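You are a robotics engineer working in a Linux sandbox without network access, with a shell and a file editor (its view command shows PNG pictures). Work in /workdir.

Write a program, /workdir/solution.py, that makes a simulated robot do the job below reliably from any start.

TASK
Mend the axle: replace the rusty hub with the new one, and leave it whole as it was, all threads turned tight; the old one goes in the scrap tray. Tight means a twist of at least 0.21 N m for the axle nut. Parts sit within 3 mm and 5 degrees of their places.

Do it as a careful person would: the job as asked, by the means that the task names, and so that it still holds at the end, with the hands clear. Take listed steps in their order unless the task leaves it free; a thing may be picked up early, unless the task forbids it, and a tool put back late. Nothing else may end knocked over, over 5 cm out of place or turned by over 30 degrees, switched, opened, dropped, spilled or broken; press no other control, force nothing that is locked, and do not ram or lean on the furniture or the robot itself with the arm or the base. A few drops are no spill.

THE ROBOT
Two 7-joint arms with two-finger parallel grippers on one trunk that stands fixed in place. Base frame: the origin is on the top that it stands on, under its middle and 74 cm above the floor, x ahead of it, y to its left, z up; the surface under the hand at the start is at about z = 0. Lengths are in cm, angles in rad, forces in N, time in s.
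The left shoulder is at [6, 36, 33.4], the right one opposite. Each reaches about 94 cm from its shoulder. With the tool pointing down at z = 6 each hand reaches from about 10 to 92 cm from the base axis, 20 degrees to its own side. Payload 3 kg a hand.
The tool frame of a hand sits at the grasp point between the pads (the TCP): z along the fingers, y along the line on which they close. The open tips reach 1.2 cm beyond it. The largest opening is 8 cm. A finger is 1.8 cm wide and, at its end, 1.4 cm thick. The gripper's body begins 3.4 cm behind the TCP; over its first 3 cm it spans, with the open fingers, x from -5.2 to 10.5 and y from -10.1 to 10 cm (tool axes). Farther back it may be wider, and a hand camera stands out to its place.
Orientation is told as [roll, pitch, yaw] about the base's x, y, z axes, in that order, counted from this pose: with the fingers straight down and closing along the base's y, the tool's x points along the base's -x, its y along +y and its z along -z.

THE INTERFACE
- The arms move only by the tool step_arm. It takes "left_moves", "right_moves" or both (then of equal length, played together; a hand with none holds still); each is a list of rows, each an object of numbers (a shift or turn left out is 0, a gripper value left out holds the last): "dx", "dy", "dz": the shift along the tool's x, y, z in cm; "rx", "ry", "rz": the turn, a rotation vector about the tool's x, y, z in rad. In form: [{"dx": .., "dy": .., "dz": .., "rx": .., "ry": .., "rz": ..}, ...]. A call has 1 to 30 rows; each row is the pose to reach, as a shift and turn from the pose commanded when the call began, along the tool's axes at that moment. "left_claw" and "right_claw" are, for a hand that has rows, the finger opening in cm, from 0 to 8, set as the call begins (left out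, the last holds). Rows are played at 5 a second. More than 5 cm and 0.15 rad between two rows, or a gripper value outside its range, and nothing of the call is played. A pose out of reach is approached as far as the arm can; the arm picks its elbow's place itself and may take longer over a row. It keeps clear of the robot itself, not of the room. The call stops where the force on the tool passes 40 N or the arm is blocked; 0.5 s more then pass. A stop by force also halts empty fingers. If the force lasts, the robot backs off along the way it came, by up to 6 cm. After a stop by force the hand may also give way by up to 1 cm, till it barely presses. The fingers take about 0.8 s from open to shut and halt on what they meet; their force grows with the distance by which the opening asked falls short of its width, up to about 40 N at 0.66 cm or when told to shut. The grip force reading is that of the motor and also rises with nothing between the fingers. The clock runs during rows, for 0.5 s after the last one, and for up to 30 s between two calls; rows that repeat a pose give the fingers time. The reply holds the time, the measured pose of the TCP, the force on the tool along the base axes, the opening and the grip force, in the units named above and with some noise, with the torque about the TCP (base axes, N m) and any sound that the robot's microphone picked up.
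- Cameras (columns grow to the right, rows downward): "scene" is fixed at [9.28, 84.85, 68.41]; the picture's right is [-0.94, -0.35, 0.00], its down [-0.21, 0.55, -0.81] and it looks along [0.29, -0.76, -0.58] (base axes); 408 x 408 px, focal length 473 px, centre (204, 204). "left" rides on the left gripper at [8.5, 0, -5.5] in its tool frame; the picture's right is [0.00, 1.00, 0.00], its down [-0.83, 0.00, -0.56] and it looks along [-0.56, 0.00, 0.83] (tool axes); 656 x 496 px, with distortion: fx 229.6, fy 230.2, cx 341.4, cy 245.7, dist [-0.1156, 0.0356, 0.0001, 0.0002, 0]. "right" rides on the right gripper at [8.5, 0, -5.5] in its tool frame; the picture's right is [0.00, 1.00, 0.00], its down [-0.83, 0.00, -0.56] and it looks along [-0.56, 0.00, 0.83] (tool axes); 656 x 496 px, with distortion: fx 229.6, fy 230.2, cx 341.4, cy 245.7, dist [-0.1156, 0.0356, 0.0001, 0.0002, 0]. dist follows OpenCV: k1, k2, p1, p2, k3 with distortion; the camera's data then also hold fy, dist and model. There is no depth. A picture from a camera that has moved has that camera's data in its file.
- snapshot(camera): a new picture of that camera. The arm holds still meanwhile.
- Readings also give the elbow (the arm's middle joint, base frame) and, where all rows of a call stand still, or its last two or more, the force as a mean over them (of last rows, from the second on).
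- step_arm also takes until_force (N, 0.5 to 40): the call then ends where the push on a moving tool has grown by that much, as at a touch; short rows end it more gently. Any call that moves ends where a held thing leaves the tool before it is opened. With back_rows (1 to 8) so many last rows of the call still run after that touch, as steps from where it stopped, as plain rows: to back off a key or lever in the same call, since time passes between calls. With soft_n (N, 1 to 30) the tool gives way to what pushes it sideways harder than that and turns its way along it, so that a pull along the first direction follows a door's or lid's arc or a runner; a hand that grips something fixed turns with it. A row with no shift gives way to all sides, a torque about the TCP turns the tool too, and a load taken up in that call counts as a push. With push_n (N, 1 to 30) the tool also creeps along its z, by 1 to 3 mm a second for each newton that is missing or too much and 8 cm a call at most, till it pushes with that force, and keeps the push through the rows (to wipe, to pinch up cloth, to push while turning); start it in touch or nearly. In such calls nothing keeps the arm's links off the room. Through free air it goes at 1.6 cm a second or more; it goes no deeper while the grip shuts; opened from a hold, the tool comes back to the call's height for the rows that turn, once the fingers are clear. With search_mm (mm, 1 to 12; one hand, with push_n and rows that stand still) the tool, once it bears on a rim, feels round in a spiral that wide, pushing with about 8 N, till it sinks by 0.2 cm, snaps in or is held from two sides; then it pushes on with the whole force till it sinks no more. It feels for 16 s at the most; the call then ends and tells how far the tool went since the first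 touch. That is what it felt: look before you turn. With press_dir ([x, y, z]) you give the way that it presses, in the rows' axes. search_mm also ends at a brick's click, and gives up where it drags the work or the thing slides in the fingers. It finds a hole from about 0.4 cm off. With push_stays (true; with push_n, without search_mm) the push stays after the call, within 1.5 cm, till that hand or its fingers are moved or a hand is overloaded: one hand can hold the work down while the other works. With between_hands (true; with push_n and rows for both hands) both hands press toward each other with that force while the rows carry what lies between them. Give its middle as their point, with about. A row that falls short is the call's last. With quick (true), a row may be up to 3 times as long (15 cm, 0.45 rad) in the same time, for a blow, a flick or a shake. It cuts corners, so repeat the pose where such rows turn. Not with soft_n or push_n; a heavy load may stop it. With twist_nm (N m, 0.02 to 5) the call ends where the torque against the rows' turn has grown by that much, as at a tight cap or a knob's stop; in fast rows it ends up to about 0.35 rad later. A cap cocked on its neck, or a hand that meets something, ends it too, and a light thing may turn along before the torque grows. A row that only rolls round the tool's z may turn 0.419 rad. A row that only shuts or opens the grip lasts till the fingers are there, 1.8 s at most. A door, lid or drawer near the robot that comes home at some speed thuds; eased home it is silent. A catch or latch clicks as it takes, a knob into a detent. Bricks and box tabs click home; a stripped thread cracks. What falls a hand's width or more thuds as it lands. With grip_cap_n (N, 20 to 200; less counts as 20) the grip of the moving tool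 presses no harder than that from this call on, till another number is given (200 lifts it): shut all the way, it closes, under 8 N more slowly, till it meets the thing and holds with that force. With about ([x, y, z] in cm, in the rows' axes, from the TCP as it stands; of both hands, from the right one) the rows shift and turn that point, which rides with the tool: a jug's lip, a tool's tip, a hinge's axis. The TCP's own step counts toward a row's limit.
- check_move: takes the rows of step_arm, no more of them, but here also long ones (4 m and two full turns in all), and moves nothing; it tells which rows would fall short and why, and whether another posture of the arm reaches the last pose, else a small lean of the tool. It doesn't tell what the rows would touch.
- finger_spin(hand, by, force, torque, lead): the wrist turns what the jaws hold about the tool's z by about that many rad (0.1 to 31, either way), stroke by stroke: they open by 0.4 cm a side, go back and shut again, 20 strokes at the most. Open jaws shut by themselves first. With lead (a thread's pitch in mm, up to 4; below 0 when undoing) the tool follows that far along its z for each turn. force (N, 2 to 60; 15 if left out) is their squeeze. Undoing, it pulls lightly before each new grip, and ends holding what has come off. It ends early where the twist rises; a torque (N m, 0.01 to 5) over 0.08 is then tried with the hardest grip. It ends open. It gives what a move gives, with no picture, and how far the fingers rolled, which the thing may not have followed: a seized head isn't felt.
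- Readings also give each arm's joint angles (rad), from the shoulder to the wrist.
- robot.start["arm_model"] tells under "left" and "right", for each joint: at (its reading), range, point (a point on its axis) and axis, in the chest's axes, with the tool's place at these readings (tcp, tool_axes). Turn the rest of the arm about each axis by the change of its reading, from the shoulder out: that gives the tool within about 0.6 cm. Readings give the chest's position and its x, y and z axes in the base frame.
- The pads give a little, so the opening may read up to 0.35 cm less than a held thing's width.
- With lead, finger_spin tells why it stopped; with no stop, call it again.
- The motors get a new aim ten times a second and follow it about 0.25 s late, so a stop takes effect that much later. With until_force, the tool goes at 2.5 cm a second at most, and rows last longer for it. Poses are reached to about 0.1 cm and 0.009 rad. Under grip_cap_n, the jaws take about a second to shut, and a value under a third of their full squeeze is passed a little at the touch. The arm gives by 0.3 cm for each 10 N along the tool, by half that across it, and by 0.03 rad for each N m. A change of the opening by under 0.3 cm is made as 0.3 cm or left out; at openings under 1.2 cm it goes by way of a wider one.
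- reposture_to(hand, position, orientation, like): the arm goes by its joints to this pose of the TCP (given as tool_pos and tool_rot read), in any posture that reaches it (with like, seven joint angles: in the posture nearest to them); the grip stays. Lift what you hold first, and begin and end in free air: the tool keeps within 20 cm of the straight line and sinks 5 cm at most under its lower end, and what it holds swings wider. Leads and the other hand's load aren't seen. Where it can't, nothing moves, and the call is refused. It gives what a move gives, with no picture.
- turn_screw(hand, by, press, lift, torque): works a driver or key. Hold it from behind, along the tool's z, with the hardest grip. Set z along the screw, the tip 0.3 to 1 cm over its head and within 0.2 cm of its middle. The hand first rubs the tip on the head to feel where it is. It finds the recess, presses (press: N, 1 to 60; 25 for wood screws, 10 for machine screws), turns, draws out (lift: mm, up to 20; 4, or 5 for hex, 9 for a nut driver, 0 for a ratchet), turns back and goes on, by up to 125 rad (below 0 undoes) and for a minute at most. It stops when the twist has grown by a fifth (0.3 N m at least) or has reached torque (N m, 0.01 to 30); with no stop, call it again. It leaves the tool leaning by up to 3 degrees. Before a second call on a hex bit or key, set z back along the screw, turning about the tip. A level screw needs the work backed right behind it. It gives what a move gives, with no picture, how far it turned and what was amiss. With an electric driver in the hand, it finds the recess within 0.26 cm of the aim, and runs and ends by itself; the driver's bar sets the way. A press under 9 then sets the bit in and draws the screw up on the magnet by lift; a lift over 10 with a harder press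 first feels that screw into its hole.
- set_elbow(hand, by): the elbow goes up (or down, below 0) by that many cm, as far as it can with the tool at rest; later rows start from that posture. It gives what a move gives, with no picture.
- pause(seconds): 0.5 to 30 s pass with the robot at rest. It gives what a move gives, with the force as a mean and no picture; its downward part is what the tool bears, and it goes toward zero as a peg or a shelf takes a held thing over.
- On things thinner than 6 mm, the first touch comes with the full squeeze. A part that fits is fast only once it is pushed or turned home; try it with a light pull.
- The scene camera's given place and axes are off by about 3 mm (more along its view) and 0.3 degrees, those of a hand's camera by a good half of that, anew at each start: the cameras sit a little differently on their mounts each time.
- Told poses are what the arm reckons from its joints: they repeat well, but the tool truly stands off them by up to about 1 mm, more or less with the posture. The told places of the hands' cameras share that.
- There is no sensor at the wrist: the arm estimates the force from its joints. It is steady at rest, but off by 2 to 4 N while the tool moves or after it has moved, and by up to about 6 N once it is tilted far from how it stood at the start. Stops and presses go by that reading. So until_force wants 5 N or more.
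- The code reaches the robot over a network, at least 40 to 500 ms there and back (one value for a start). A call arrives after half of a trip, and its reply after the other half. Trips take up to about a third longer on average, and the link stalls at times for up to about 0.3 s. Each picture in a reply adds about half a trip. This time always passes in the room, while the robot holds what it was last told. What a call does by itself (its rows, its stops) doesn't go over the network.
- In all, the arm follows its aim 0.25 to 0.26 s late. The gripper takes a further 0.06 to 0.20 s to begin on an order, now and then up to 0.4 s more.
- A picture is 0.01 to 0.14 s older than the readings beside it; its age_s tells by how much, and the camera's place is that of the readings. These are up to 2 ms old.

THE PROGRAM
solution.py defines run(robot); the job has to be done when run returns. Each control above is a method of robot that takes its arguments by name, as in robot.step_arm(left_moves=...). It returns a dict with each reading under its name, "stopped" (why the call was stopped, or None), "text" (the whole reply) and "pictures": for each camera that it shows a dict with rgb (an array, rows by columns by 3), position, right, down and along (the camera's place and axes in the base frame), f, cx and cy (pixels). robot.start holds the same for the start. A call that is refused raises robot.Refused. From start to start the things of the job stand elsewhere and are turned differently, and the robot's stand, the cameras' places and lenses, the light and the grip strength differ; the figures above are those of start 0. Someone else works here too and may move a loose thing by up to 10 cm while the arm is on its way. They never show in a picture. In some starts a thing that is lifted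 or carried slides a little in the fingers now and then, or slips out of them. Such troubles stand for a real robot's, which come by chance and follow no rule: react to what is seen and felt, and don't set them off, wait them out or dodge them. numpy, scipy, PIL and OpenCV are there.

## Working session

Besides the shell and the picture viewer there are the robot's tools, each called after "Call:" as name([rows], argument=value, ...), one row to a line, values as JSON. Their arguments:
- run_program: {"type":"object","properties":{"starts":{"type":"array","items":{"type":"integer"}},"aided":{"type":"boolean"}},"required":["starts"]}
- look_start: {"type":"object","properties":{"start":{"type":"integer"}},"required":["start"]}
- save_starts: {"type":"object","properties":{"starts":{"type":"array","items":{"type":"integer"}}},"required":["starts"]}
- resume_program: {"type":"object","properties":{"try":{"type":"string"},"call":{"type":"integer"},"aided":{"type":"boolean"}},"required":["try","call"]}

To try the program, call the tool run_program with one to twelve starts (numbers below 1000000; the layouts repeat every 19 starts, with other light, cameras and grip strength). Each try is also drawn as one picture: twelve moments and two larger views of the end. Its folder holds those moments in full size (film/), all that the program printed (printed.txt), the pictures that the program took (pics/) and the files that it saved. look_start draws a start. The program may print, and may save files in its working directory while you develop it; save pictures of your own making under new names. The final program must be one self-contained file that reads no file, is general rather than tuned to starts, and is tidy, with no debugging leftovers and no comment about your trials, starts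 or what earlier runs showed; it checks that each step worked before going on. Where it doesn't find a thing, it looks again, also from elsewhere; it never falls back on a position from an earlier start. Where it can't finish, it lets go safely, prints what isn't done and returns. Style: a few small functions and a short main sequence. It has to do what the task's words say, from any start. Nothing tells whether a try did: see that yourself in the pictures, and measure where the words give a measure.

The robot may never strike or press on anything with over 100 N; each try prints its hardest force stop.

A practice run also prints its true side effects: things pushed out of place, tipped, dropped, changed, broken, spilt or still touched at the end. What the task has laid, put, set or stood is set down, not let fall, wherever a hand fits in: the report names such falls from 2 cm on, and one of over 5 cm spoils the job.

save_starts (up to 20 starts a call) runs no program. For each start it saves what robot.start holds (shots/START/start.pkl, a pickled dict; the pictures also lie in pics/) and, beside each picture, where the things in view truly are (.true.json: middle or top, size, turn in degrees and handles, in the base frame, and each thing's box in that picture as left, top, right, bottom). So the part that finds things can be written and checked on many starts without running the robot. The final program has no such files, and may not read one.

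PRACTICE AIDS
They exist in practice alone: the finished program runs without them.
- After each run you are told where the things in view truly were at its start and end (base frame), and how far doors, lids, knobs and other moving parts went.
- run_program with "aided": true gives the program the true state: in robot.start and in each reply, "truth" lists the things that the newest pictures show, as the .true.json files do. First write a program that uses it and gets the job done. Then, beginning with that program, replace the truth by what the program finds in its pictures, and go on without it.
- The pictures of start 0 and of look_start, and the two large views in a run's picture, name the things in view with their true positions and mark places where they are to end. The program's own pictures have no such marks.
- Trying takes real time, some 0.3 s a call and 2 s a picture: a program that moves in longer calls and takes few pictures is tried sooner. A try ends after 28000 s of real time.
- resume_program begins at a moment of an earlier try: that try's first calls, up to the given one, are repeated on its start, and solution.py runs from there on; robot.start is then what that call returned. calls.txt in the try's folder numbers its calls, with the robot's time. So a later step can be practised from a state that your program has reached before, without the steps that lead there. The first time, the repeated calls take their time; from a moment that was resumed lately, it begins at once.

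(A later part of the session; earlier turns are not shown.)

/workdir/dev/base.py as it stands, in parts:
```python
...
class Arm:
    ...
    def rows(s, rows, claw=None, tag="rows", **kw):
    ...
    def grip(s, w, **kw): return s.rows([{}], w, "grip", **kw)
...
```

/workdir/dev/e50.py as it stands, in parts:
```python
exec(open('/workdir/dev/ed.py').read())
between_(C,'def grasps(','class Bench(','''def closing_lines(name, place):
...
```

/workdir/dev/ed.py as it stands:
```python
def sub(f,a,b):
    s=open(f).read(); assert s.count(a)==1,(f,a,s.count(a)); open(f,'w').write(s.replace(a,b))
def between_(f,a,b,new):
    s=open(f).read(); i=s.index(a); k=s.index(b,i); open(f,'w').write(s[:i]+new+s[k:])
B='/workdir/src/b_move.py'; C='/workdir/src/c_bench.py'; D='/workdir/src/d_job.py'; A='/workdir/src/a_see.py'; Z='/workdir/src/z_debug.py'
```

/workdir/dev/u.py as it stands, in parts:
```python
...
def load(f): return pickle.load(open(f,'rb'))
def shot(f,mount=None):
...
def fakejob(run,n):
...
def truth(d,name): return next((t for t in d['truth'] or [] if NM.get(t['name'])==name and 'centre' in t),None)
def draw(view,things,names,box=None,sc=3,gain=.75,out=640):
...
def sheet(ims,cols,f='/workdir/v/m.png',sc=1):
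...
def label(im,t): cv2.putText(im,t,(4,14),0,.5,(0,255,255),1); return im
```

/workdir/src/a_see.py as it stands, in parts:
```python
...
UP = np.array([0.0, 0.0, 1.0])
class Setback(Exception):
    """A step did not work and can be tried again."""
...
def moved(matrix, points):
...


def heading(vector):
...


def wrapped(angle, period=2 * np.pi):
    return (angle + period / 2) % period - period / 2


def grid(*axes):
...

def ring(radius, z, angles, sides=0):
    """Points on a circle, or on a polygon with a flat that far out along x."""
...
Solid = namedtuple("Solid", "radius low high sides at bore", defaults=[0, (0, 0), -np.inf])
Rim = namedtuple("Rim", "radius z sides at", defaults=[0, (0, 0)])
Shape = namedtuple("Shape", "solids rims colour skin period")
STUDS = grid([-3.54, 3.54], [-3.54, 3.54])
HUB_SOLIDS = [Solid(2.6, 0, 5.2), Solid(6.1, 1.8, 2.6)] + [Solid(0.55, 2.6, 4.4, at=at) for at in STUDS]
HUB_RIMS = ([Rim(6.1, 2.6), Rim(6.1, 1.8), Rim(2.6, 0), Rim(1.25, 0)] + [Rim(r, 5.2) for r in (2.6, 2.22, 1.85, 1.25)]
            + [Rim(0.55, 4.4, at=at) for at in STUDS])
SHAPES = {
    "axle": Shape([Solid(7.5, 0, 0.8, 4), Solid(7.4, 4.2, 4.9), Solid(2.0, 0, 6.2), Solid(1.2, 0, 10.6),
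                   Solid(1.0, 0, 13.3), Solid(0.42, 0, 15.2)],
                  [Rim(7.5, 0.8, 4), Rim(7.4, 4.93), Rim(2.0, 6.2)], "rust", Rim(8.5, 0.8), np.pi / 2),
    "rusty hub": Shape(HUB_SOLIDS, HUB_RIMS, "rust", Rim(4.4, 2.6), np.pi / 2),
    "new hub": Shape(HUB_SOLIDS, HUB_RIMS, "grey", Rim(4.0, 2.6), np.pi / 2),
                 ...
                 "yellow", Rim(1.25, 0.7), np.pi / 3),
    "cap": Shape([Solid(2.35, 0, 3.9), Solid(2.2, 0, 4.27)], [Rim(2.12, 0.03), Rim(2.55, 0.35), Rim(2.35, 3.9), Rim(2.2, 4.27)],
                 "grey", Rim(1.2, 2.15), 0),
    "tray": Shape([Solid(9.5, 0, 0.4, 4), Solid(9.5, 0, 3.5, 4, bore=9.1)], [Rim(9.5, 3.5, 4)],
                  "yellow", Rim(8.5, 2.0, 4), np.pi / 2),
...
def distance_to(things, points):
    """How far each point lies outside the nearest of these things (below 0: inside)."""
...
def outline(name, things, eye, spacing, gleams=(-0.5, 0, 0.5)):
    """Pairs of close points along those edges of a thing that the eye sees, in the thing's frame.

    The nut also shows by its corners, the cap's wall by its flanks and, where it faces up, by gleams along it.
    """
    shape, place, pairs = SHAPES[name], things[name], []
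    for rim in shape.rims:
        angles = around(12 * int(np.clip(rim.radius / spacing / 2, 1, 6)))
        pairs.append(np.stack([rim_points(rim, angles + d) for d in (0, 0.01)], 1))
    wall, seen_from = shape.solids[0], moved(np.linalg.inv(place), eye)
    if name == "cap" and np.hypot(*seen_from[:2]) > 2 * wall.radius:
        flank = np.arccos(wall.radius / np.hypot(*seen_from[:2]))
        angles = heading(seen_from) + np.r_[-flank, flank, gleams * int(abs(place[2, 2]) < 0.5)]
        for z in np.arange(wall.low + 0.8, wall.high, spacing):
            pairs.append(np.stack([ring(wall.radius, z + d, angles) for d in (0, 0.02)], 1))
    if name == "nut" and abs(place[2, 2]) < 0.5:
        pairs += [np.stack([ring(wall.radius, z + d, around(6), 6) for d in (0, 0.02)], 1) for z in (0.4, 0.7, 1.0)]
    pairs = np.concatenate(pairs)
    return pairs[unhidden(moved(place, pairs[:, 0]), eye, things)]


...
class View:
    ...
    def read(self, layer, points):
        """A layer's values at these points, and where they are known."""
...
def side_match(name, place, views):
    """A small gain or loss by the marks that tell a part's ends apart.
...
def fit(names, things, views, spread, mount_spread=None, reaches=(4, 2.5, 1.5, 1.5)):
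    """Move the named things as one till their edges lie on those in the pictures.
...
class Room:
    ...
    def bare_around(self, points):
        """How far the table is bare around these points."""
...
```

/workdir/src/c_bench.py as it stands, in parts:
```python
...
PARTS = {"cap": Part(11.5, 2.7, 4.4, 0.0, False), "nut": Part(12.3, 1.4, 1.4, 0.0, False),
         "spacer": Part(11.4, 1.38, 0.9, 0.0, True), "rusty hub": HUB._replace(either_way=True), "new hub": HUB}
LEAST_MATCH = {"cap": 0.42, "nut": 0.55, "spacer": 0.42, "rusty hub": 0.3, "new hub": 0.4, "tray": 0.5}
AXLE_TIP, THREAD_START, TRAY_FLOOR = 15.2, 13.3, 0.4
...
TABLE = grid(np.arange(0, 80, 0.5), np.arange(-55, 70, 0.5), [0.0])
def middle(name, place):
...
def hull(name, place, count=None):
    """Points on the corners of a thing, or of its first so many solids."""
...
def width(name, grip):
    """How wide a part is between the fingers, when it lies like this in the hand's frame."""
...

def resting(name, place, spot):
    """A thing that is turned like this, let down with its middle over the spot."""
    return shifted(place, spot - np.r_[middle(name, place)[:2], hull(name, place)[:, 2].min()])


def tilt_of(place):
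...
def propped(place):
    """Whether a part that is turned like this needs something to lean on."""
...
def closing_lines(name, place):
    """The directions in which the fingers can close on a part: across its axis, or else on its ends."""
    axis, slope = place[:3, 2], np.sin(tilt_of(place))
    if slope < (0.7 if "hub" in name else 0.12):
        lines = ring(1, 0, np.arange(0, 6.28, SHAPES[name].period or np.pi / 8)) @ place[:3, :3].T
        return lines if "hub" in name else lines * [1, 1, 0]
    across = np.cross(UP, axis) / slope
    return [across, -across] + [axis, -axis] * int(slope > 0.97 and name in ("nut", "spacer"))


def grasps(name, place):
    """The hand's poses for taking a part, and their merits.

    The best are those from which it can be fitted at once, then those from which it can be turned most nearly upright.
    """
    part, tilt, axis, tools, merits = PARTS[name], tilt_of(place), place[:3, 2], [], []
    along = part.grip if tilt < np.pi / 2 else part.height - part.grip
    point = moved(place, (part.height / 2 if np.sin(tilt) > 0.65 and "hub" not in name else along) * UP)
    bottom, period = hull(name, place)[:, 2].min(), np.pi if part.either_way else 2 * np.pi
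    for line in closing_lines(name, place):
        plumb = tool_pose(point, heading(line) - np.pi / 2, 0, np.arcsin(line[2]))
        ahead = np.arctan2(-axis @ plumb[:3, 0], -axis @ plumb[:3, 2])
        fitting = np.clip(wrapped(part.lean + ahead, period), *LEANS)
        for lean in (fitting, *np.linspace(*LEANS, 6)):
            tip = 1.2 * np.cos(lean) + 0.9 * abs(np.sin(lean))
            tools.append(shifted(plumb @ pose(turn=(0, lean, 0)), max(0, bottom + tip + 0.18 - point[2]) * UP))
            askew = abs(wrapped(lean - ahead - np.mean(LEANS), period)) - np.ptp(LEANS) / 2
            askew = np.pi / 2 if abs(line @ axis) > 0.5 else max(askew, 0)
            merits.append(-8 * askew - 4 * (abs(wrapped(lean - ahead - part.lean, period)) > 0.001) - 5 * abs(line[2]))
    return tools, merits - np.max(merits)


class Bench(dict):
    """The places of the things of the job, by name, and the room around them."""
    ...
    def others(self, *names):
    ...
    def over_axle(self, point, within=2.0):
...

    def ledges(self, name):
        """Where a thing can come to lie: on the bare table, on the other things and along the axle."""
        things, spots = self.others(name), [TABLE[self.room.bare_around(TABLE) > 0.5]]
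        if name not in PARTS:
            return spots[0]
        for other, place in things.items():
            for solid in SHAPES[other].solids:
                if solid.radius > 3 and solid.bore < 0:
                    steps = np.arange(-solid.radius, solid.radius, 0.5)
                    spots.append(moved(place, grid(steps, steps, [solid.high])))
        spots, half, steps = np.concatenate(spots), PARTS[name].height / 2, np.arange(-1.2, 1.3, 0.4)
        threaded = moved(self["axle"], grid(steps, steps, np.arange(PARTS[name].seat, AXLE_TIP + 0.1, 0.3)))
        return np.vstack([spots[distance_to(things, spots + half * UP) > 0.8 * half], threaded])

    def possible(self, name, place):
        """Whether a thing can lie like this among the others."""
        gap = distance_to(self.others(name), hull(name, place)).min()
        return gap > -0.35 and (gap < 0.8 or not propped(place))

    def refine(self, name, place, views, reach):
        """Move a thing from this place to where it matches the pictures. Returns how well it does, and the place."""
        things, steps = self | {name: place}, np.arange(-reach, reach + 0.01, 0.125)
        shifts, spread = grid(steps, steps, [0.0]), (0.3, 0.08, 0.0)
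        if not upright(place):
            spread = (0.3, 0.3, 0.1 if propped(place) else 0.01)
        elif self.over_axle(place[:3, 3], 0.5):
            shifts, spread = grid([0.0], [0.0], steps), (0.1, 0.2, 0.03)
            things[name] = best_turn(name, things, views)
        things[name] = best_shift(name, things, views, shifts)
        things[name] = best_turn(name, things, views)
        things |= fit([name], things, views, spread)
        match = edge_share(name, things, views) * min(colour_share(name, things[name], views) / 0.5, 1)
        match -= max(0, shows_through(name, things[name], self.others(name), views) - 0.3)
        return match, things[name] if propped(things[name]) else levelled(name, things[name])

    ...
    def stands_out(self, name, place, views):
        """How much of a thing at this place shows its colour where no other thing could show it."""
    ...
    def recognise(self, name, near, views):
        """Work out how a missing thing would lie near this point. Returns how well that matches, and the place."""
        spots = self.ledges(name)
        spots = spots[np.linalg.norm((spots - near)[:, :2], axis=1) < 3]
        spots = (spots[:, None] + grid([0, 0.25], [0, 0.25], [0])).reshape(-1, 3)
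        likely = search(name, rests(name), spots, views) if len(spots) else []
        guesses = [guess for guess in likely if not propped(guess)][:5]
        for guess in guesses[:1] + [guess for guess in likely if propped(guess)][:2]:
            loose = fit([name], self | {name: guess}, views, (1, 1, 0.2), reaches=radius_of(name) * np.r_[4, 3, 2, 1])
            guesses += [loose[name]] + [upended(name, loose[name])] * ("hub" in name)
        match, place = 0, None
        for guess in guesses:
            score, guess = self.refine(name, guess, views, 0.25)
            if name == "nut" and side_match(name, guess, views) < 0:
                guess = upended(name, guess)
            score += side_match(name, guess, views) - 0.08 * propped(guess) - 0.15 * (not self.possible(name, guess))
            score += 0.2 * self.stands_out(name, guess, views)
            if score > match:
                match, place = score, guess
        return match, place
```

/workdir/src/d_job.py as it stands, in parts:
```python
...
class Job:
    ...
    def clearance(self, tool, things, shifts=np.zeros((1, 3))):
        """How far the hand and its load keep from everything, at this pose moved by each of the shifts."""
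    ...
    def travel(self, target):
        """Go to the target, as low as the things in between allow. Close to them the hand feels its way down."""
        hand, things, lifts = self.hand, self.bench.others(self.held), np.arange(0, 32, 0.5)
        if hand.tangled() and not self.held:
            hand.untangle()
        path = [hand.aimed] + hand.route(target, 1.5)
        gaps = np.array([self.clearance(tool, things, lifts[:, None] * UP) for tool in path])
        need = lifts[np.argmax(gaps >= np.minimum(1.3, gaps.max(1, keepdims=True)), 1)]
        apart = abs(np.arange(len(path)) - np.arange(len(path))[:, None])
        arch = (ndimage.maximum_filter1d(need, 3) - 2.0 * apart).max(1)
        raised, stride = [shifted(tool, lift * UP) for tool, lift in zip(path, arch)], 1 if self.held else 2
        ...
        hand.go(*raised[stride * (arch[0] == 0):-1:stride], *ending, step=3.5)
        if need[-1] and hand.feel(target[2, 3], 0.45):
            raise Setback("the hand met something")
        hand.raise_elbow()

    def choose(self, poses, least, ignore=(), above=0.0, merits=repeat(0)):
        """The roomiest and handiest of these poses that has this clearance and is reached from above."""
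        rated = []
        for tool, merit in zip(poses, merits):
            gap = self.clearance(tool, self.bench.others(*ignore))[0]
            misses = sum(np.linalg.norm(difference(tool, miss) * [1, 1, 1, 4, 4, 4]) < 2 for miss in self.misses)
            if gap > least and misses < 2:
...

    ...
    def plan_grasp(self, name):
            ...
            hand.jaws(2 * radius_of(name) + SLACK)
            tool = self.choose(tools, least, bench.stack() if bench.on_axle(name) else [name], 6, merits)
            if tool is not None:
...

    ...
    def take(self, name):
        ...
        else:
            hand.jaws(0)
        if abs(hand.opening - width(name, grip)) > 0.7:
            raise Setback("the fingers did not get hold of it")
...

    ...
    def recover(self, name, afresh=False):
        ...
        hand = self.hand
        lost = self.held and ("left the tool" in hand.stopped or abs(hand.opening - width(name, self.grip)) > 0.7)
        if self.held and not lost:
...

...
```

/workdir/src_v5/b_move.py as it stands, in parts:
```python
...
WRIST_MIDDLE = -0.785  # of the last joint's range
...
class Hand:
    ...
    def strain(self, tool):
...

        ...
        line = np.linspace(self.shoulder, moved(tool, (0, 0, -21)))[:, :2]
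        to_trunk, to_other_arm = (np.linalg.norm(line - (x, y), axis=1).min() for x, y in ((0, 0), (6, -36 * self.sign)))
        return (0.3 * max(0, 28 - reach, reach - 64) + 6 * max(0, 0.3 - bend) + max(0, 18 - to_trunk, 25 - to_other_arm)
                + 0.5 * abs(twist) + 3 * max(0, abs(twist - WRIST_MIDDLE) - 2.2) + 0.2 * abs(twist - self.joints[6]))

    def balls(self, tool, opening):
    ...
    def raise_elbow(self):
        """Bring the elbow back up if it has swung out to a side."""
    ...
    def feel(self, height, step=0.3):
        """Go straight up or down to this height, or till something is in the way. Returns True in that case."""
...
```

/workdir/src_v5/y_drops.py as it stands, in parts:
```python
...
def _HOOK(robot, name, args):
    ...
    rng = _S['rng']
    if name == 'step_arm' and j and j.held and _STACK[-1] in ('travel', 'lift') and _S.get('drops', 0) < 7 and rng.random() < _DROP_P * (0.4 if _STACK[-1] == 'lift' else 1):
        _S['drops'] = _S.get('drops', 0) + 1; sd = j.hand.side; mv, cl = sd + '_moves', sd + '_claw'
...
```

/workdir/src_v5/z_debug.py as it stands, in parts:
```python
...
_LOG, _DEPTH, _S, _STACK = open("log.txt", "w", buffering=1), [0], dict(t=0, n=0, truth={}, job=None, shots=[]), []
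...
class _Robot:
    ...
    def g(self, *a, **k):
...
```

View /workdir/v/m.png

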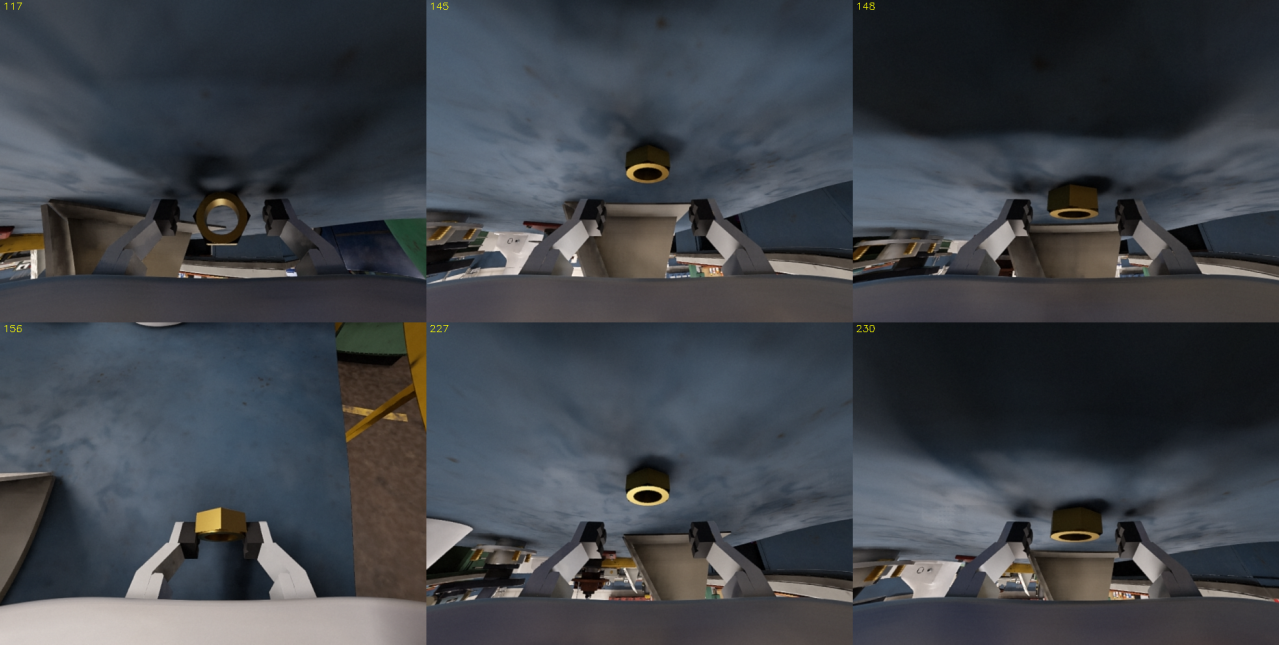

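```bash
cd /workdir && cat > dev/e51.py <<'EOF'
exec(open('/workdir/dev/ed.py').read())
sub('/workdir/src/y_drops.py',"j.held and _STACK[-1]","j.held and _STACK and _STACK[-1]")
# approach clearance, elbow
sub(D,'''            gap = self.clearance(tool, self.bench.others(*ignore))[0]
''','''            gap = self.clearance(tool, self.bench.others(*ignore), np.arange(0, above + 1, 2)[:, None] * UP).min()
''')
sub(D,'''        if need[-1] and hand.feel(target[2, 3], 0.45):
            raise Setback("the hand met something")
        hand.raise_elbow()
''','''        hand.raise_elbow()
        if need[-1] and hand.feel(target[2, 3], 0.45):
            raise Setback("the hand met something")
''')
sub(D,'else [name], 6, merits)','else [name], 8, merits)')
sub(B,'''        return (0.3 * max(0, 28 - reach, reach - 64) + 6 * max(0, 0.3 - bend) + max(0, 18 - to_trunk, 25 - to_other_arm)
                + 0.5 * abs(twist) + 3 * max(0, abs(twist - WRIST_MIDDLE) - 2.2) + 0.2 * abs(twist - self.joints[6]))
''','''        return (0.3 * max(0, 28 - reach, reach - 64) + 6 * max(0, 0.3 - bend) + 3 * max(0, 18 - to_trunk)
                + max(0, 25 - to_other_arm) + 3 * max(0, abs(twist - WRIST_MIDDLE) - 2.2)
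                + 0.5 * abs(twist) + 0.2 * abs(twist - self.joints[6]))
''')
sub(B,'''        to_trunk, to_other_arm = (np.linalg.norm(line - (x, y), axis=1).min() for x, y in ((0, 0), (6, -36 * self.sign)))
''','''        to_trunk, to_other_arm = (np.linalg.norm(line - spot, axis=1).min() for spot in (0, (6, -36 * self.sign)))
''')
# upturned hub
sub(C,'''        lines = ring(1, 0, np.arange(0, 6.28, SHAPES[name].period or np.pi / 8)) @ place[:3, :3].T
''','''        period = 0 if "hub" in name and axis[2] < 0 else SHAPES[name].period
        lines = ring(1, 0, np.arange(0, 6.28, period or np.pi / 8)) @ place[:3, :3].T
''')
sub(C,'else part.height - part.grip\n','else part.height - part.grip - 0.45\n')
sub(C,'''def resting(''','''def gripped(name, grip, opening):
    """Whether the fingers have the opening that goes with this grip."""
    return abs(opening - width(name, grip)) < 0.4 + 0.11 * width(name, grip)


def resting(''')
sub(D,'if abs(hand.opening - width(name, grip)) > 0.7:','if not gripped(name, grip, hand.opening):')
sub(D,'or abs(hand.opening - width(name, self.grip)) > 0.7)','or not gripped(name, self.grip, hand.opening))')
sub(A,'''HUB_SOLIDS = [Solid(2.6, 0, 5.2), Solid(6.1, 1.8, 2.6)] + [Solid(0.55, 2.6, 4.4, at=at) for at in STUDS]
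HUB_RIMS = ([Rim(6.1, 2.6), Rim(6.1, 1.8), Rim(2.6, 0), Rim(1.25, 0)] + [Rim(r, 5.2) for r in (2.6, 2.22, 1.85, 1.25)]
''','''HUB_SOLIDS = [Solid(2.6, 0, 5.2), Solid(6.1, 1.8, 2.6)] + [Solid(0.55, 2.6, 4.4, at=at) for at in STUDS]
HUB_RIMS = ([Rim(6.1, 2.6), Rim(6.1, 1.8), Rim(3.0, 0), Rim(1.25, 0)] + [Rim(r, 5.2) for r in (2.6, 2.22, 1.85, 1.25)]
''')
EOF
python3 dev/e51.py && cat > dev/t53.py <<'EOF'
exec(open('/workdir/dev/u.py').read())
run='038_start20'; ims=[]
for n in (306,309,313,320,205,208):
    try: j,d=fakejob(run,n)
    except Exception as e: print(n,e); continue
    t=truth(d,'rusty hub'); p=shot(f'/workdir/runs/{run}/v{320 if n>300 else 224}.pkl')['things']['rusty hub']
    p=fit(['rusty hub'],{'rusty hub':p},[d['view']],(.3,.05,.05))['rusty hub']
    ims.append(draw(d['view'],{'rusty hub':p},['rusty hub'],sc=2.2 if n==320 else 3.5,out=430))
sheet(ims,3)
EOF
python3 dev/t53.py
```

```text
(no output)
```

View /workdir/v/m.png

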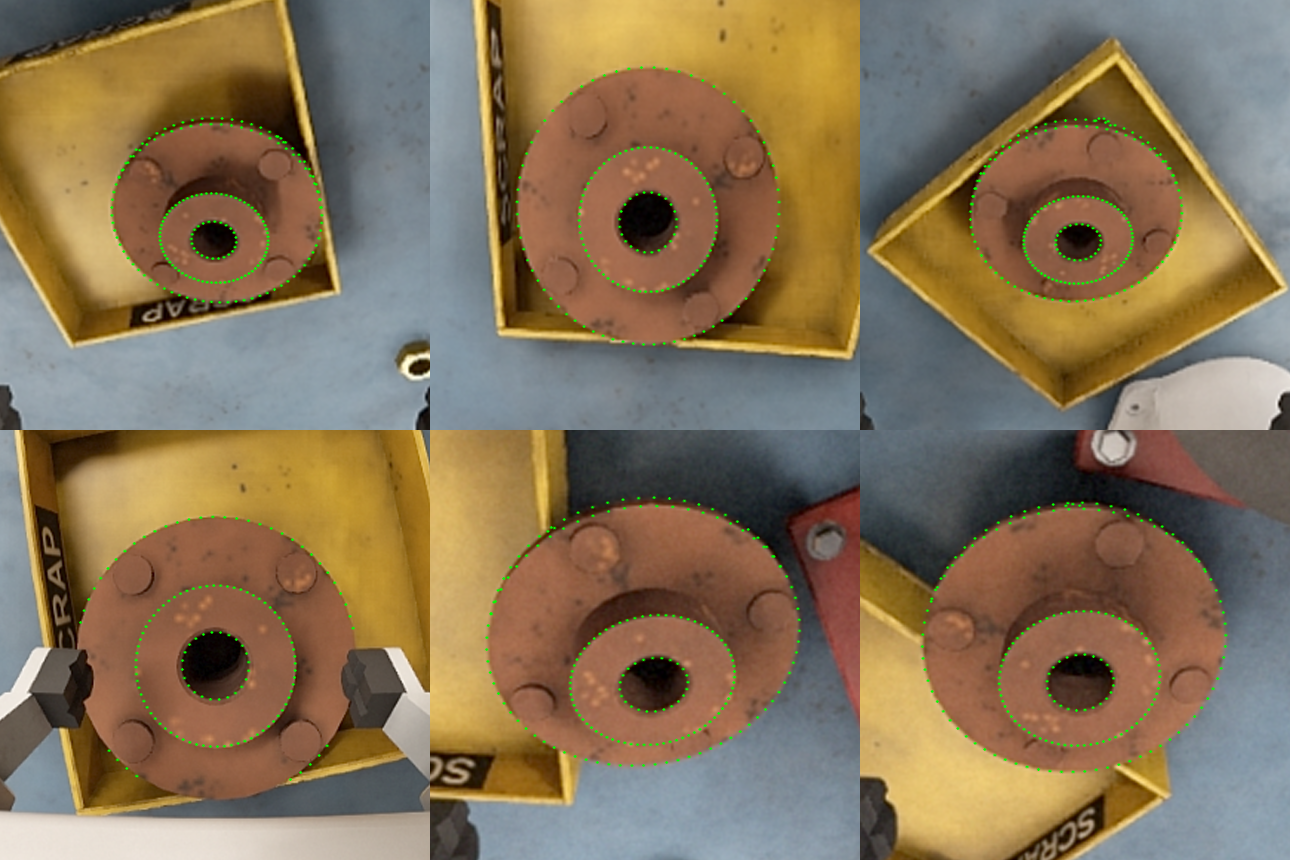

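```bash
cd /workdir && cat > dev/e52.py <<'EOF'
exec(open('/workdir/dev/ed.py').read())
sub(C,'else part.height - part.grip - 0.45\n','else max(part.height - part.grip - 0.45, 0)\n')
sub(A,'''HUB_SOLIDS = [Solid(2.6, 0, 5.2), Solid(6.1, 1.8, 2.6)] + [Solid(0.55, 2.6, 4.4, at=at) for at in STUDS]
''','''HUB_SOLIDS = ([Solid(2.6, 0, 5.2), Solid(3.0, 0, 1.8), Solid(6.1, 1.8, 2.6)]
              + [Solid(0.55, 2.6, 4.4, at=at) for at in STUDS])
''')
sub(A,'''    "cap": Shape([Solid(2.35, 0, 3.9), Solid(2.2, 0, 4.27)], [Rim(2.12, 0.03), Rim(2.55, 0.35), Rim(2.35, 3.9), Rim(2.2, 4.27)],
                 "grey", Rim(1.2, 2.15), 0),
''','''    "cap": Shape([Solid(2.35, 0, 3.9), Solid(2.2, 0, 4.27)],
                 [Rim(2.12, 0.03), Rim(2.2, 4.27), Rim(2.55, 0.35), Rim(2.35, 3.9)], "grey", Rim(1.2, 2.15), 0),
''')
sub(A,'''    The nut also shows by its corners, the cap's wall by its flanks and, where it faces up, by gleams along it.
    """
    shape, place, pairs = SHAPES[name], things[name], []
    for rim in shape.rims:
''','''    The cap's wall shows by its flanks. A lying cap shows by its two ends and by gleams, a lying nut by its corners.
    """
    shape, place, pairs = SHAPES[name], things[name], []
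    lying = abs(place[2, 2]) < 0.5
    for rim in shape.rims[:2] if name == "cap" and lying else shape.rims:
''')
sub(A,'gleams * int(abs(place[2, 2]) < 0.5)]','gleams * int(lying)]')
sub(A,'if name == "nut" and abs(place[2, 2]) < 0.5:','if name == "nut" and lying:')
EOF
python3 dev/e52.py && cat > dev/t54.py <<'EOF'
import os; os.environ['OMP_NUM_THREADS']=os.environ['OPENBLAS_NUM_THREADS']='1'
exec(open('/workdir/dev/u.py').read())
cv2.setNumThreads(1)
from multiprocessing import Pool
G,R=load('/workdir/dev/caps.pkl')
sel=[(g,r) for g,r in zip(G,R) if abs(g['t']['tilt']-90)<10]+[(g,r) for g,r in zip(G,R) if abs(g['t']['tilt']-90)>10][::6]
def one(a):
    g,(p,e,s)=a
    j,d=fakejob(g['run'],g['ns'][0]); views=[shot(f"/workdir/runs/{g['run']}/v{n:03d}.pkl")['view'] for n in g['ns']]
    log=[]; ref=Bench.refine
    def rf(self,name,place,views,reach):
        m,q=ref(self,name,place,views,reach); log.append((m+side_match(name,q,views),m,q)); return m,q
    Bench.refine=rf; m,q=j.bench.recognise('cap',g['near'],views); Bench.refine=ref
    good=[x for x in log if x[2][:3,2]@p[:3,2]>0.9]; bad=[x for x in log if x[2][:3,2]@p[:3,2]<=0.9]
    b=max(bad,key=lambda x:x[0],default=(0,0,p)); gd=max(good,key=lambda x:x[0],default=(0,0,p))
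    return f"{g['run'][1:3]}.{g['run'][9:]:3} T{g['t']['tilt']:3} good {gd[0]:.2f} ({gd[1]:.2f}) err {middle('cap',gd[2])-g['t']['centre']} bad {b[0]:.2f}/{np.degrees(tilt_of(b[2])):.0f} final {m:.2f} {'' if q[:3,2]@p[:3,2]>0.9 else 'WRONG'}"
with Pool(2) as P: print('\n'.join(P.map(one,sel)))
EOF
time python3 dev/t54.py
```

```text
35.0   T 90 good 0.56 (0.42) err [-0.07 -0.17 -0.04] bad 0.45/42 final 0.74 
35.1   T 90 good 0.48 (0.34) err [ 0.11 -0.2   0.01] bad 0.44/12 final 0.66 
35.11  T 90 good 0.59 (0.45) err [-0.11 -0.   -0.17] bad 0.48/0 final 0.76 
35.11  T 90 good 0.72 (0.58) err [-0.07  0.09  0.03] bad 0.49/0 final 0.92 
35.2   T 90 good 0.72 (0.57) err [ 0.04 -0.01  0.01] bad 0.42/0 final 0.90 
35.4   T 89 good 0.76 (0.62) err [0.09 0.06 0.06] bad 0.45/8 final 0.95 
35.6   T 90 good 0.53 (0.40) err [ 0.18 -0.1  -0.18] bad 0.49/17 final 0.73 
35.6   T 90 good 0.70 (0.56) err [0.13 0.07 0.07] bad 0.47/0 final 0.89 
35.8   T 90 good 0.64 (0.51) err [-0.17  0.14 -0.22] bad 0.44/0 final 0.82 
36.0   T 90 good 0.67 (0.54) err [0.12 0.02 0.02] bad 0.38/21 final 0.87 
36.11  T 90 good 0.71 (0.57) err [-0.06  0.06 -0.  ] bad 0.46/32 final 0.88 
36.2   T 90 good 0.65 (0.52) err [-0.04  0.05 -0.06] bad 0.39/19 final 0.83 
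36.5   T 90 good 0.66 (0.53) err [ 0.15 -0.17 -0.01] bad 0.55/20 final 0.84 
36.6   T 90 good 0.44 (0.33) err [ 0.   -0.29 -0.74] bad 0.38/23 final 0.59 
36.7   T 90 good 0.43 (0.40) err [-0.15 -0.18  0.04] bad 0.54/18 final 0.59 
36.8   T 90 good 0.59 (0.45) err [-0.06 -0.09 -0.09] bad 0.51/0 final 0.78 
36.9   T 90 good 0.63 (0.49) err [ 0.24 -0.05  0.05] bad 0.37/0 final 0.80 
37.15  T 90 good 0.56 (0.43) err [-0.02 -0.09 -0.04] bad 0.49/12 final 0.75 
37.24  T 90 good 0.74 (0.60) err [ 0.03  0.03 -0.13] bad 0.47/15 final 0.94 
37.24  T 90 good 0.66 (0.52) err [ 0.03  0.03 -0.04] bad 0.44/0 final 0.86 
38.13  T 90 good 0.56 (0.44) err [ 0.11 -0.09  0.04] bad 0.42/8 final 0.73 
38.15  T 90 good 0.57 (0.44) err [-0.25  0.14 -0.14] bad 0.57/18 final 0.77 
38.15  T 90 good 0.59 (0.53) err [-0.   -0.01 -0.01] bad 0.49/0 final 0.73 
38.16  T 90 good 0.62 (0.48) err [ 0.01 -0.08 -0.04] bad 0.46/0 final 0.82 
38.16  T 90 good 0.63 (0.51) err [-0.05 -0.22 -0.07] bad 0.43/10 final 0.80 
38.16  T 90 good 0.66 (0.53) err [-0.07 -0.23 -0.03] bad 0.44/90 final 0.84 
38.16  T 90 good 0.59 (0.46) err [ 0.03 -0.25 -0.07] bad 0.38/16 final 0.79 
38.24  T 90 good 0.72 (0.58) err [-0.02  0.04 -0.03] bad 0.49/15 final 0.92 
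33.81  T  0 good 0.78 (0.64) err [-0.06 -0.04 -0.1 ] bad 0.39/180 final 0.78 
35.1   T  0 good 0.73 (0.63) err [ 0.06  0.05 -0.09] bad 0.41/180 final 0.89 
35.2   T  0 good 0.78 (0.67) err [ 0.02 -0.05 -0.07] bad 0.51/180 final 0.94 
35.4   T180 good 0.78 (0.64) err [0.04 0.   0.04] bad 0.52/0 final 0.95 
35.4   T180 good 0.78 (0.63) err [ 0.03 -0.    0.03] bad 0.52/0 final 0.93 
35.5   T180 good 0.78 (0.64) err [0.03 0.01 0.13] bad 0.48/0 final 0.97 
35.7   T180 good 0.71 (0.57) err [ 0.03 -0.1   0.03] bad 0.44/0 final 0.87 
35.9   T  0 good 0.67 (0.66) err [0.12 0.06 0.02] bad 0.53/180 final 0.81 
36.1   T180 good 0.71 (0.57) err [ 0.14 -0.01 -0.04] bad 0.47/8 final 0.87 
36.11  T  0 good 0.83 (0.72) err [ 0.05  0.02 -0.05] bad 0.53/180 final 0.97 
36.4   T  0 good 0.82 (0.71) err [-0.06  0.02 -0.04] bad 0.50/180 final 0.97 
36.5   T  0 good 0.79 (0.67) err [ 0.05 -0.04 -0.05] bad 0.43/180 final 0.94 
36.7   T180 good 0.66 (0.57) err [-0.07 -0.11  0.17] bad 0.47/0 final 0.85 
37.13  T  0 good 0.78 (0.68) err [-0.04 -0.02 -0.05] bad 0.48/180 final 0.92 
37.16  T180 good 0.77 (0.63) err [ 0.06 -0.16  0.04] bad 0.53/0 final 0.94 
38.13  T180 good 0.83 (0.68) err [ 0.05 -0.07  0.03] bad 0.53/0 final 0.89 
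38.24  T180 good 0.73 (0.60) err [ 0.08 -0.16 -0.05] bad 0.50/0 final 0.91 
real	1m31.938s
user	2m50.623s
sys	0m2.289s
```

```bash
cd /workdir && cat > dev/e53.py <<'EOF'
exec(open('/workdir/dev/ed.py').read())
sub(A,'''def wrapped(''','''def lying(place):
    """Whether a thing's axis is nearer to level than to plumb."""
    return abs(place[2, 2]) < 0.5


def wrapped(''')
sub(A,'''    lying = abs(place[2, 2]) < 0.5
    for rim in shape.rims[:2] if name == "cap" and lying else''','''    for rim in shape.rims[:2] if name == "cap" and lying(place) else''')
sub(A,'int(lying)]','int(lying(place))]')
sub(A,'if name == "nut" and lying:','if name == "nut" and lying(place):')
between_(C,'    def ledges(','    def refine(','''    def ledges(self, name):
        """Where a thing can come to lie: on the bare table, on the other things and along the axle."""
        things, spots = self.others(name), [TABLE[self.room.bare_around(TABLE) > 0.5]]
        if name not in PARTS:
            return spots[0]
        for other, place in things.items():
            for solid in SHAPES[other].solids:
                if solid.radius > 2 and solid.bore < 0:
                    steps = np.arange(-solid.radius - 1.5, solid.radius + 1.6, 0.5)
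                    top = moved(place, grid(steps, steps, [solid.high]))
                    spots.append(top[distance_to({other: place}, top) < 1.5])
        spots, half, steps = np.concatenate(spots), PARTS[name].height / 2, np.arange(-1.2, 1.3, 0.4)
        threaded = moved(self["axle"], grid(steps, steps, np.arange(PARTS[name].seat, AXLE_TIP + 0.1, 0.3)))
        return np.vstack([spots[distance_to(things, spots + half * UP) > 0.8 * half], threaded])

    def possible(self, name, place):
        """Whether a thing can lie like this: borne by the table or the other things, and sunk into none of them."""
        corners, core, others = hull(name, place), middle(name, place), self.others(name)
        gap, height = distance_to(others, corners).min(), corners[:, 2].min()
        borne = gap < 0.8 or (height < 0.6 and not propped(place))
        free = distance_to(others, core[None])[0] > 0.35 * PARTS[name].height
        return min(gap, height) > -0.45 and (self.over_axle(core) or (borne and free))

''')
sub(C,'''            score += side_match(name, guess, views) - 0.08 * propped(guess) - 0.15 * (not self.possible(name, guess))
            score += 0.2 * self.stands_out(name, guess, views)
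''','''            score += side_match(name, guess, views) + 0.2 * self.stands_out(name, guess, views)
            score += 0.12 * (name == "cap" and lying(guess)) - 0.08 * propped(guess)
            score -= 0.25 * (name in PARTS and not self.possible(name, guess))
''')
EOF
python3 dev/e53.py && time K=3 python3 dev/bench.py nut "True"
```

```text
('nut', 'false') 59 0.39 0.39 0.41 0.90 1.02 1.02 1.03 1.04 1.06 1.09 1.11 1.11
('nut', 'true 0') 72 0.55 0.56 0.83 0.91 0.91 0.92 0.96 0.96 1.18 1.23
('nut', 'true 180') 27 0.37 0.53 0.54 0.57!34.79.254(e0.1,t-180) 0.59 0.91 0.99 1.00 1.05 1.10
('nut', 'true 90') 23 0.53!37.22.553(e0.7,t0) 0.65 0.72 0.77 0.82 0.82 0.85 0.85 0.89 1.02
time 3.7 10.1
real	6m7.103s
user	11m55.966s
sys	0m3.972s
```

```bash
cd /workdir && cat > dev/t55.py <<'EOF'
exec(open('/workdir/dev/u.py').read())
G,R=load('/workdir/dev/last.pkl'); ims=[]; lim=float(sys.argv[1]); rows=[]
for g,(m,e,dt,tt,p) in zip(G,R):
    false=e>2.5 and g['dist']>5
    if p is not None and ((false and m>float(sys.argv[2])) or (not false and m<lim)): rows.append((false,m,g,p,e))
for false,m,g,p,e in sorted(rows,key=lambda r:(r[0],r[1]))[:24]:
    j,d=fakejob(g['run'],g['ns'][0]); v=shot(f"/workdir/runs/{g['run']}/v{g['ns'][1]:03d}.pkl")['view']
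    print('F' if false else 'T',g['run'],g['ns'],f'{m:.2f} e{e:.1f}',middle(g['name'],p),np.degrees(tilt_of(p)).round(),j.bench.possible(g['name'],p),g['t'] and (g['t']['centre'],g['t']['tilt']))
    ims.append(label(draw(v,j.bench|{g['name']:p},[g['name']],sc=3.5,out=215),f"{'F' if false else 'T'} {m:.2f} {g['run'][1:3]}.{g['run'][9:]}"))
sheet(ims,6)
EOF
python3 dev/t55.py 0.7 0.36
```

```text
T 037_start28 [82, 85, 90] 0.37 e0.1 [33.57 14.98  9.55] 180.0 False ([33.6, 15.0, 9.5], 180)
T 034_start102 [206, 209, 212] 0.53 e0.1 [30.08  9.04 12.97] 180.0 True ([30.0, 9.0, 13.0], 180)
T 037_start22 [553, 556, 560] 0.53 e0.7 [43.33 -4.33  1.42] 90.0 True ([42.9, -4.7, 1.9], 90)
T 034_start102 [216, 219, 222] 0.54 e0.1 [30.09  9.04 13.  ] 180.0 True ([30.0, 9.0, 13.0], 180)
T 037_start15 [379, 383] 0.55 e0.2 [40.19 11.99  1.58] 0.0 True ([40.3, 12.0, 1.7], 0)
T 037_start15 [232, 235] 0.56 e0.3 [40.4  11.92  1.42] 0.0 True ([40.3, 12.0, 1.7], 0)
T 034_start79 [254, 257, 260] 0.57 e0.1 [29.97  9.06 12.95] 0.0 True ([30.0, 9.0, 13.0], 180)
T 034_start79 [243, 247, 251] 0.59 e0.1 [29.97  9.08 12.93] 180.0 True ([30.0, 9.0, 13.0], 180)
T 037_start22 [535, 538, 541] 0.65 e0.2 [42.85 -4.53  2.01] 90.0 True ([42.9, -4.7, 1.9], 90)
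F 036_start11 [398, 401, 404] 0.36 e35.6 [ 32.96 -18.08   1.88] 54.0 False ([51.7, 12.2, 1.5], 90)
F 036_start11 [346, 349, 352] 0.36 e29.2 [ 35.73 -12.29   1.82] 90.0 True ([51.7, 12.2, 1.5], 90)
F 036_start9 [385, 388, 391] 0.36 e15.6 [ 28.13 -12.29   1.22] 51.0 True ([43.7, -11.4, 1.5], 90)
F 035_start11 [377, 380, 383] 0.37 e99.0 [18.73 -4.56  1.82] 46.0 True None
F 037_start18 [209, 213, 217] 0.39 e99.0 [ 32.72 -23.87   2.43] 43.0 True None
F 034_start79 [276, 280, 283] 0.39 e18.1 [36.54 -3.47  1.63] 42.0 True ([30.0, 9.0, 13.0], 180)
F 037_start22 [492, 496, 500] 0.39 e6.7 [36.36 -3.59  1.47] 39.0 True ([42.9, -4.7, 1.9], 90)
F 037_start22 [468, 471, 474] 0.41 e8.5 [35.67 -9.08  1.52] 45.0 True ([42.9, -4.7, 1.9], 90)
F 036_start6 [299, 302, 305] 0.90 e99.0 [42.96  0.88  0.73] 180.0 True None
F 036_start8 [295, 298, 301] 1.02 e99.0 [39.61 55.4   0.69] 180.0 True None
F 035_start8 [409, 412, 415] 1.02 e99.0 [52.91  0.97  0.66] 180.0 True None
F 036_start8 [404, 407, 410] 1.03 e99.0 [38.63 58.58  0.7 ] 180.0 True None
F 036_start4 [383, 386, 389] 1.04 e99.0 [26.85 -9.83  0.67] 180.0 True None
F 036_start8 [514, 517, 520] 1.06 e99.0 [34.47 51.07  0.68] 180.0 True None
F 035_start1 [354, 358, 362] 1.09 e99.0 [52.66 -3.06  0.72] 180.0 True None
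```

View /workdir/v/m.png

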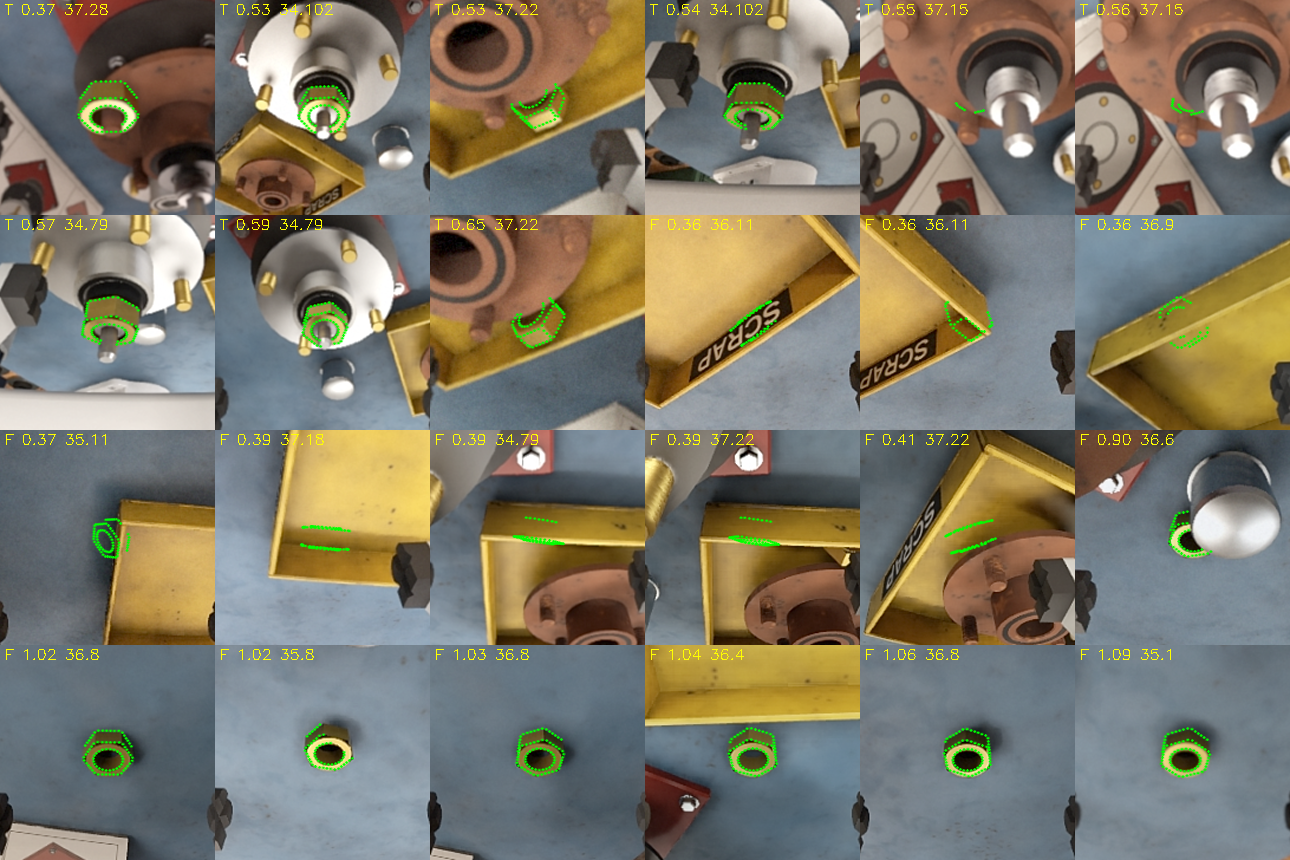

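```bash
cd /workdir && cat > dev/t56.py <<'EOF'
exec(open('/workdir/dev/u.py').read())
G,R=load('/workdir/dev/last.pkl'); ims=[]
for g,(m,e,dt,tt,p) in zip(G,R):
    if g['run'].endswith('start28') and g['dist']<5:
        j,d=fakejob(g['run'],g['ns'][0]); b=j.bench; c=hull('nut',p)
        print(g['run'],g['ns'],round(m,2),round(e,2),round(dt),middle('nut',p),{k:distance_to({k:b[k]},c).min().round(2) for k in ('axle','rusty hub')},distance_to(b,middle('nut',p)[None]),np.degrees(heading(b['rusty hub'][:3,0])),truth(d,'rusty hub'))
        if m<1: ims+=[draw(shot(f"/workdir/runs/{g['run']}/v{n:03d}.pkl")['view'],b|{'nut':p},['nut','rusty hub'],sc=2,out=420) for n in g['ns']]
sheet(ims[:6],3)
EOF
python3 dev/t56.py
```

```text
037_start28 [82, 85, 90] 0.37 0.06 0 [33.57 14.98  9.55] {'axle': np.float64(2.7), 'rusty hub': np.float64(0.06)} [-0.11] -0.9051177868474896 {'name': 'rusty hub', 'centre': [30.0, 19.0, 8.8], 'size': [12.2, 12.2, 5.2], 'yaw': -90.0, 'tilt': 0, 'foot_top_z': [6.2, 11.4]}
037_start28 [206, 209, 212] 1.19 0.09 0 [44.13 13.34  0.72] {'axle': np.float64(4.96), 'rusty hub': np.float64(10.07)} [6.58] -0.3841486495351247 {'name': 'rusty hub', 'centre': [30.0, 19.0, 8.8], 'size': [12.2, 12.2, 5.2], 'yaw': -90.0, 'tilt': 0, 'foot_top_z': [6.2, 11.4]}
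037_start28 [354, 358, 362] 1.2 0.08 0 [44.2  13.44  0.64] {'axle': np.float64(4.88), 'rusty hub': np.float64(26.12)} [6.51] 32.39086584120334 {'name': 'rusty hub', 'centre': [19.9, -10.0, 3.0], 'size': [12.2, 12.2, 5.2], 'yaw': -57.0, 'tilt': 0, 'foot_top_z': [0.4, 5.6]}
037_start28 [380, 384, 388] 1.2 0.1 0 [44.22 13.43  0.61] {'axle': np.float64(4.9), 'rusty hub': np.float64(26.13)} [6.52] 32.39086584120334 {'name': 'rusty hub', 'centre': [19.9, -10.0, 3.0], 'size': [12.2, 12.2, 5.2], 'yaw': -57.0, 'tilt': 0, 'foot_top_z': [0.4, 5.6]}
038_start28 [83, 86, 90] 0.83 0.06 1 [32.74 16.28 11.8 ] {'axle': np.float64(1.22), 'rusty hub': np.float64(0.05)} [1.29] 1.9411904171612748 {'name': 'rusty hub', 'centre': [30.0, 19.0, 8.8], 'size': [12.2, 12.2, 5.2], 'yaw': -90.0, 'tilt': 0, 'foot_top_z': [6.2, 11.4]}
```

View /workdir/v/m.png

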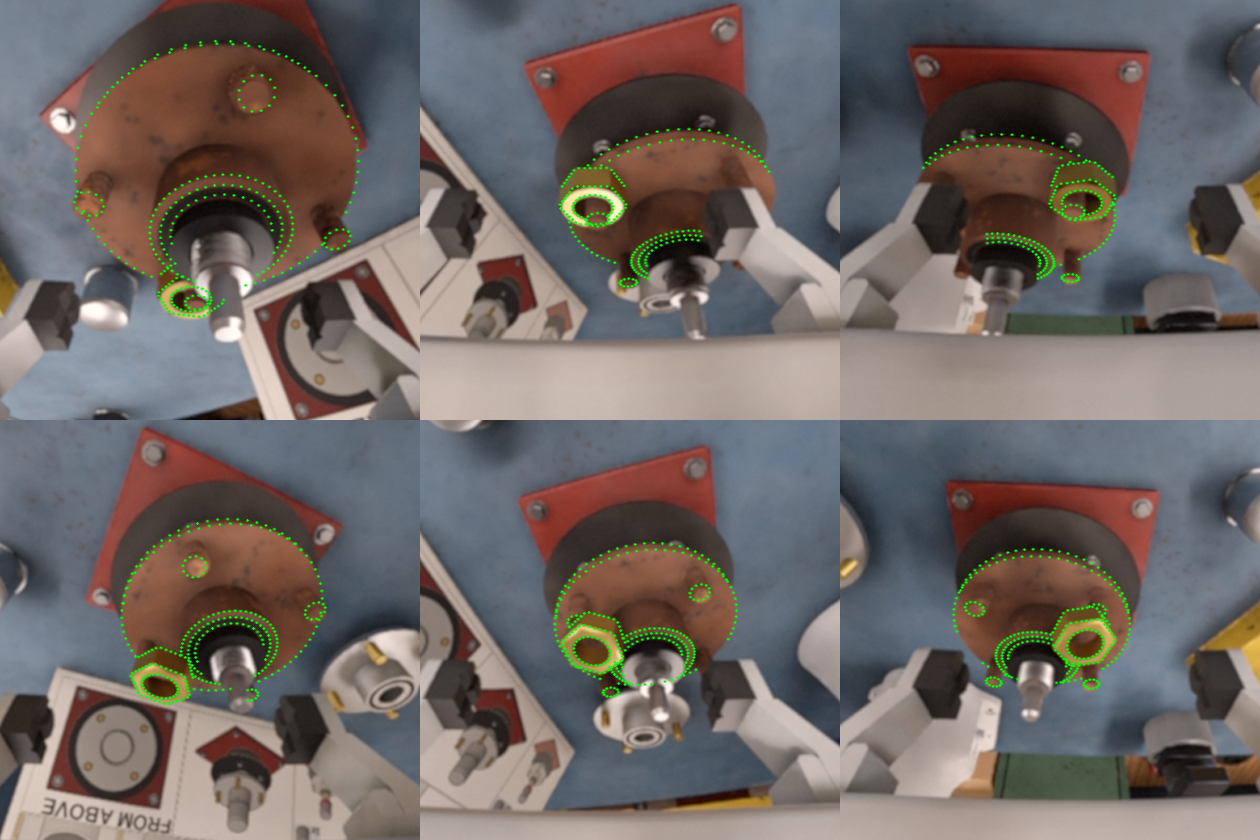

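```bash
cd /workdir && cat > dev/e54.py <<'EOF'
exec(open('/workdir/dev/ed.py').read())
sub(C,'''        free = distance_to(others, core[None])[0] > 0.35 * PARTS[name].height
''','''        free = abs(place[2, 2]) > 0.99 or distance_to(others, core[None])[0] > 0.35 * PARTS[name].height
''')
sub(C,'"nut": 0.55,','"nut": 0.47,')
EOF
python3 dev/e54.py && time K=2 python3 dev/bench.py spacer,rustyhub,newhub "True" && python3 dev/t55.py 0.55 0.28
```

```text
Still running in the background as job /tmp/bash_jobs.1000/842c79731660 (pid 11380).
```

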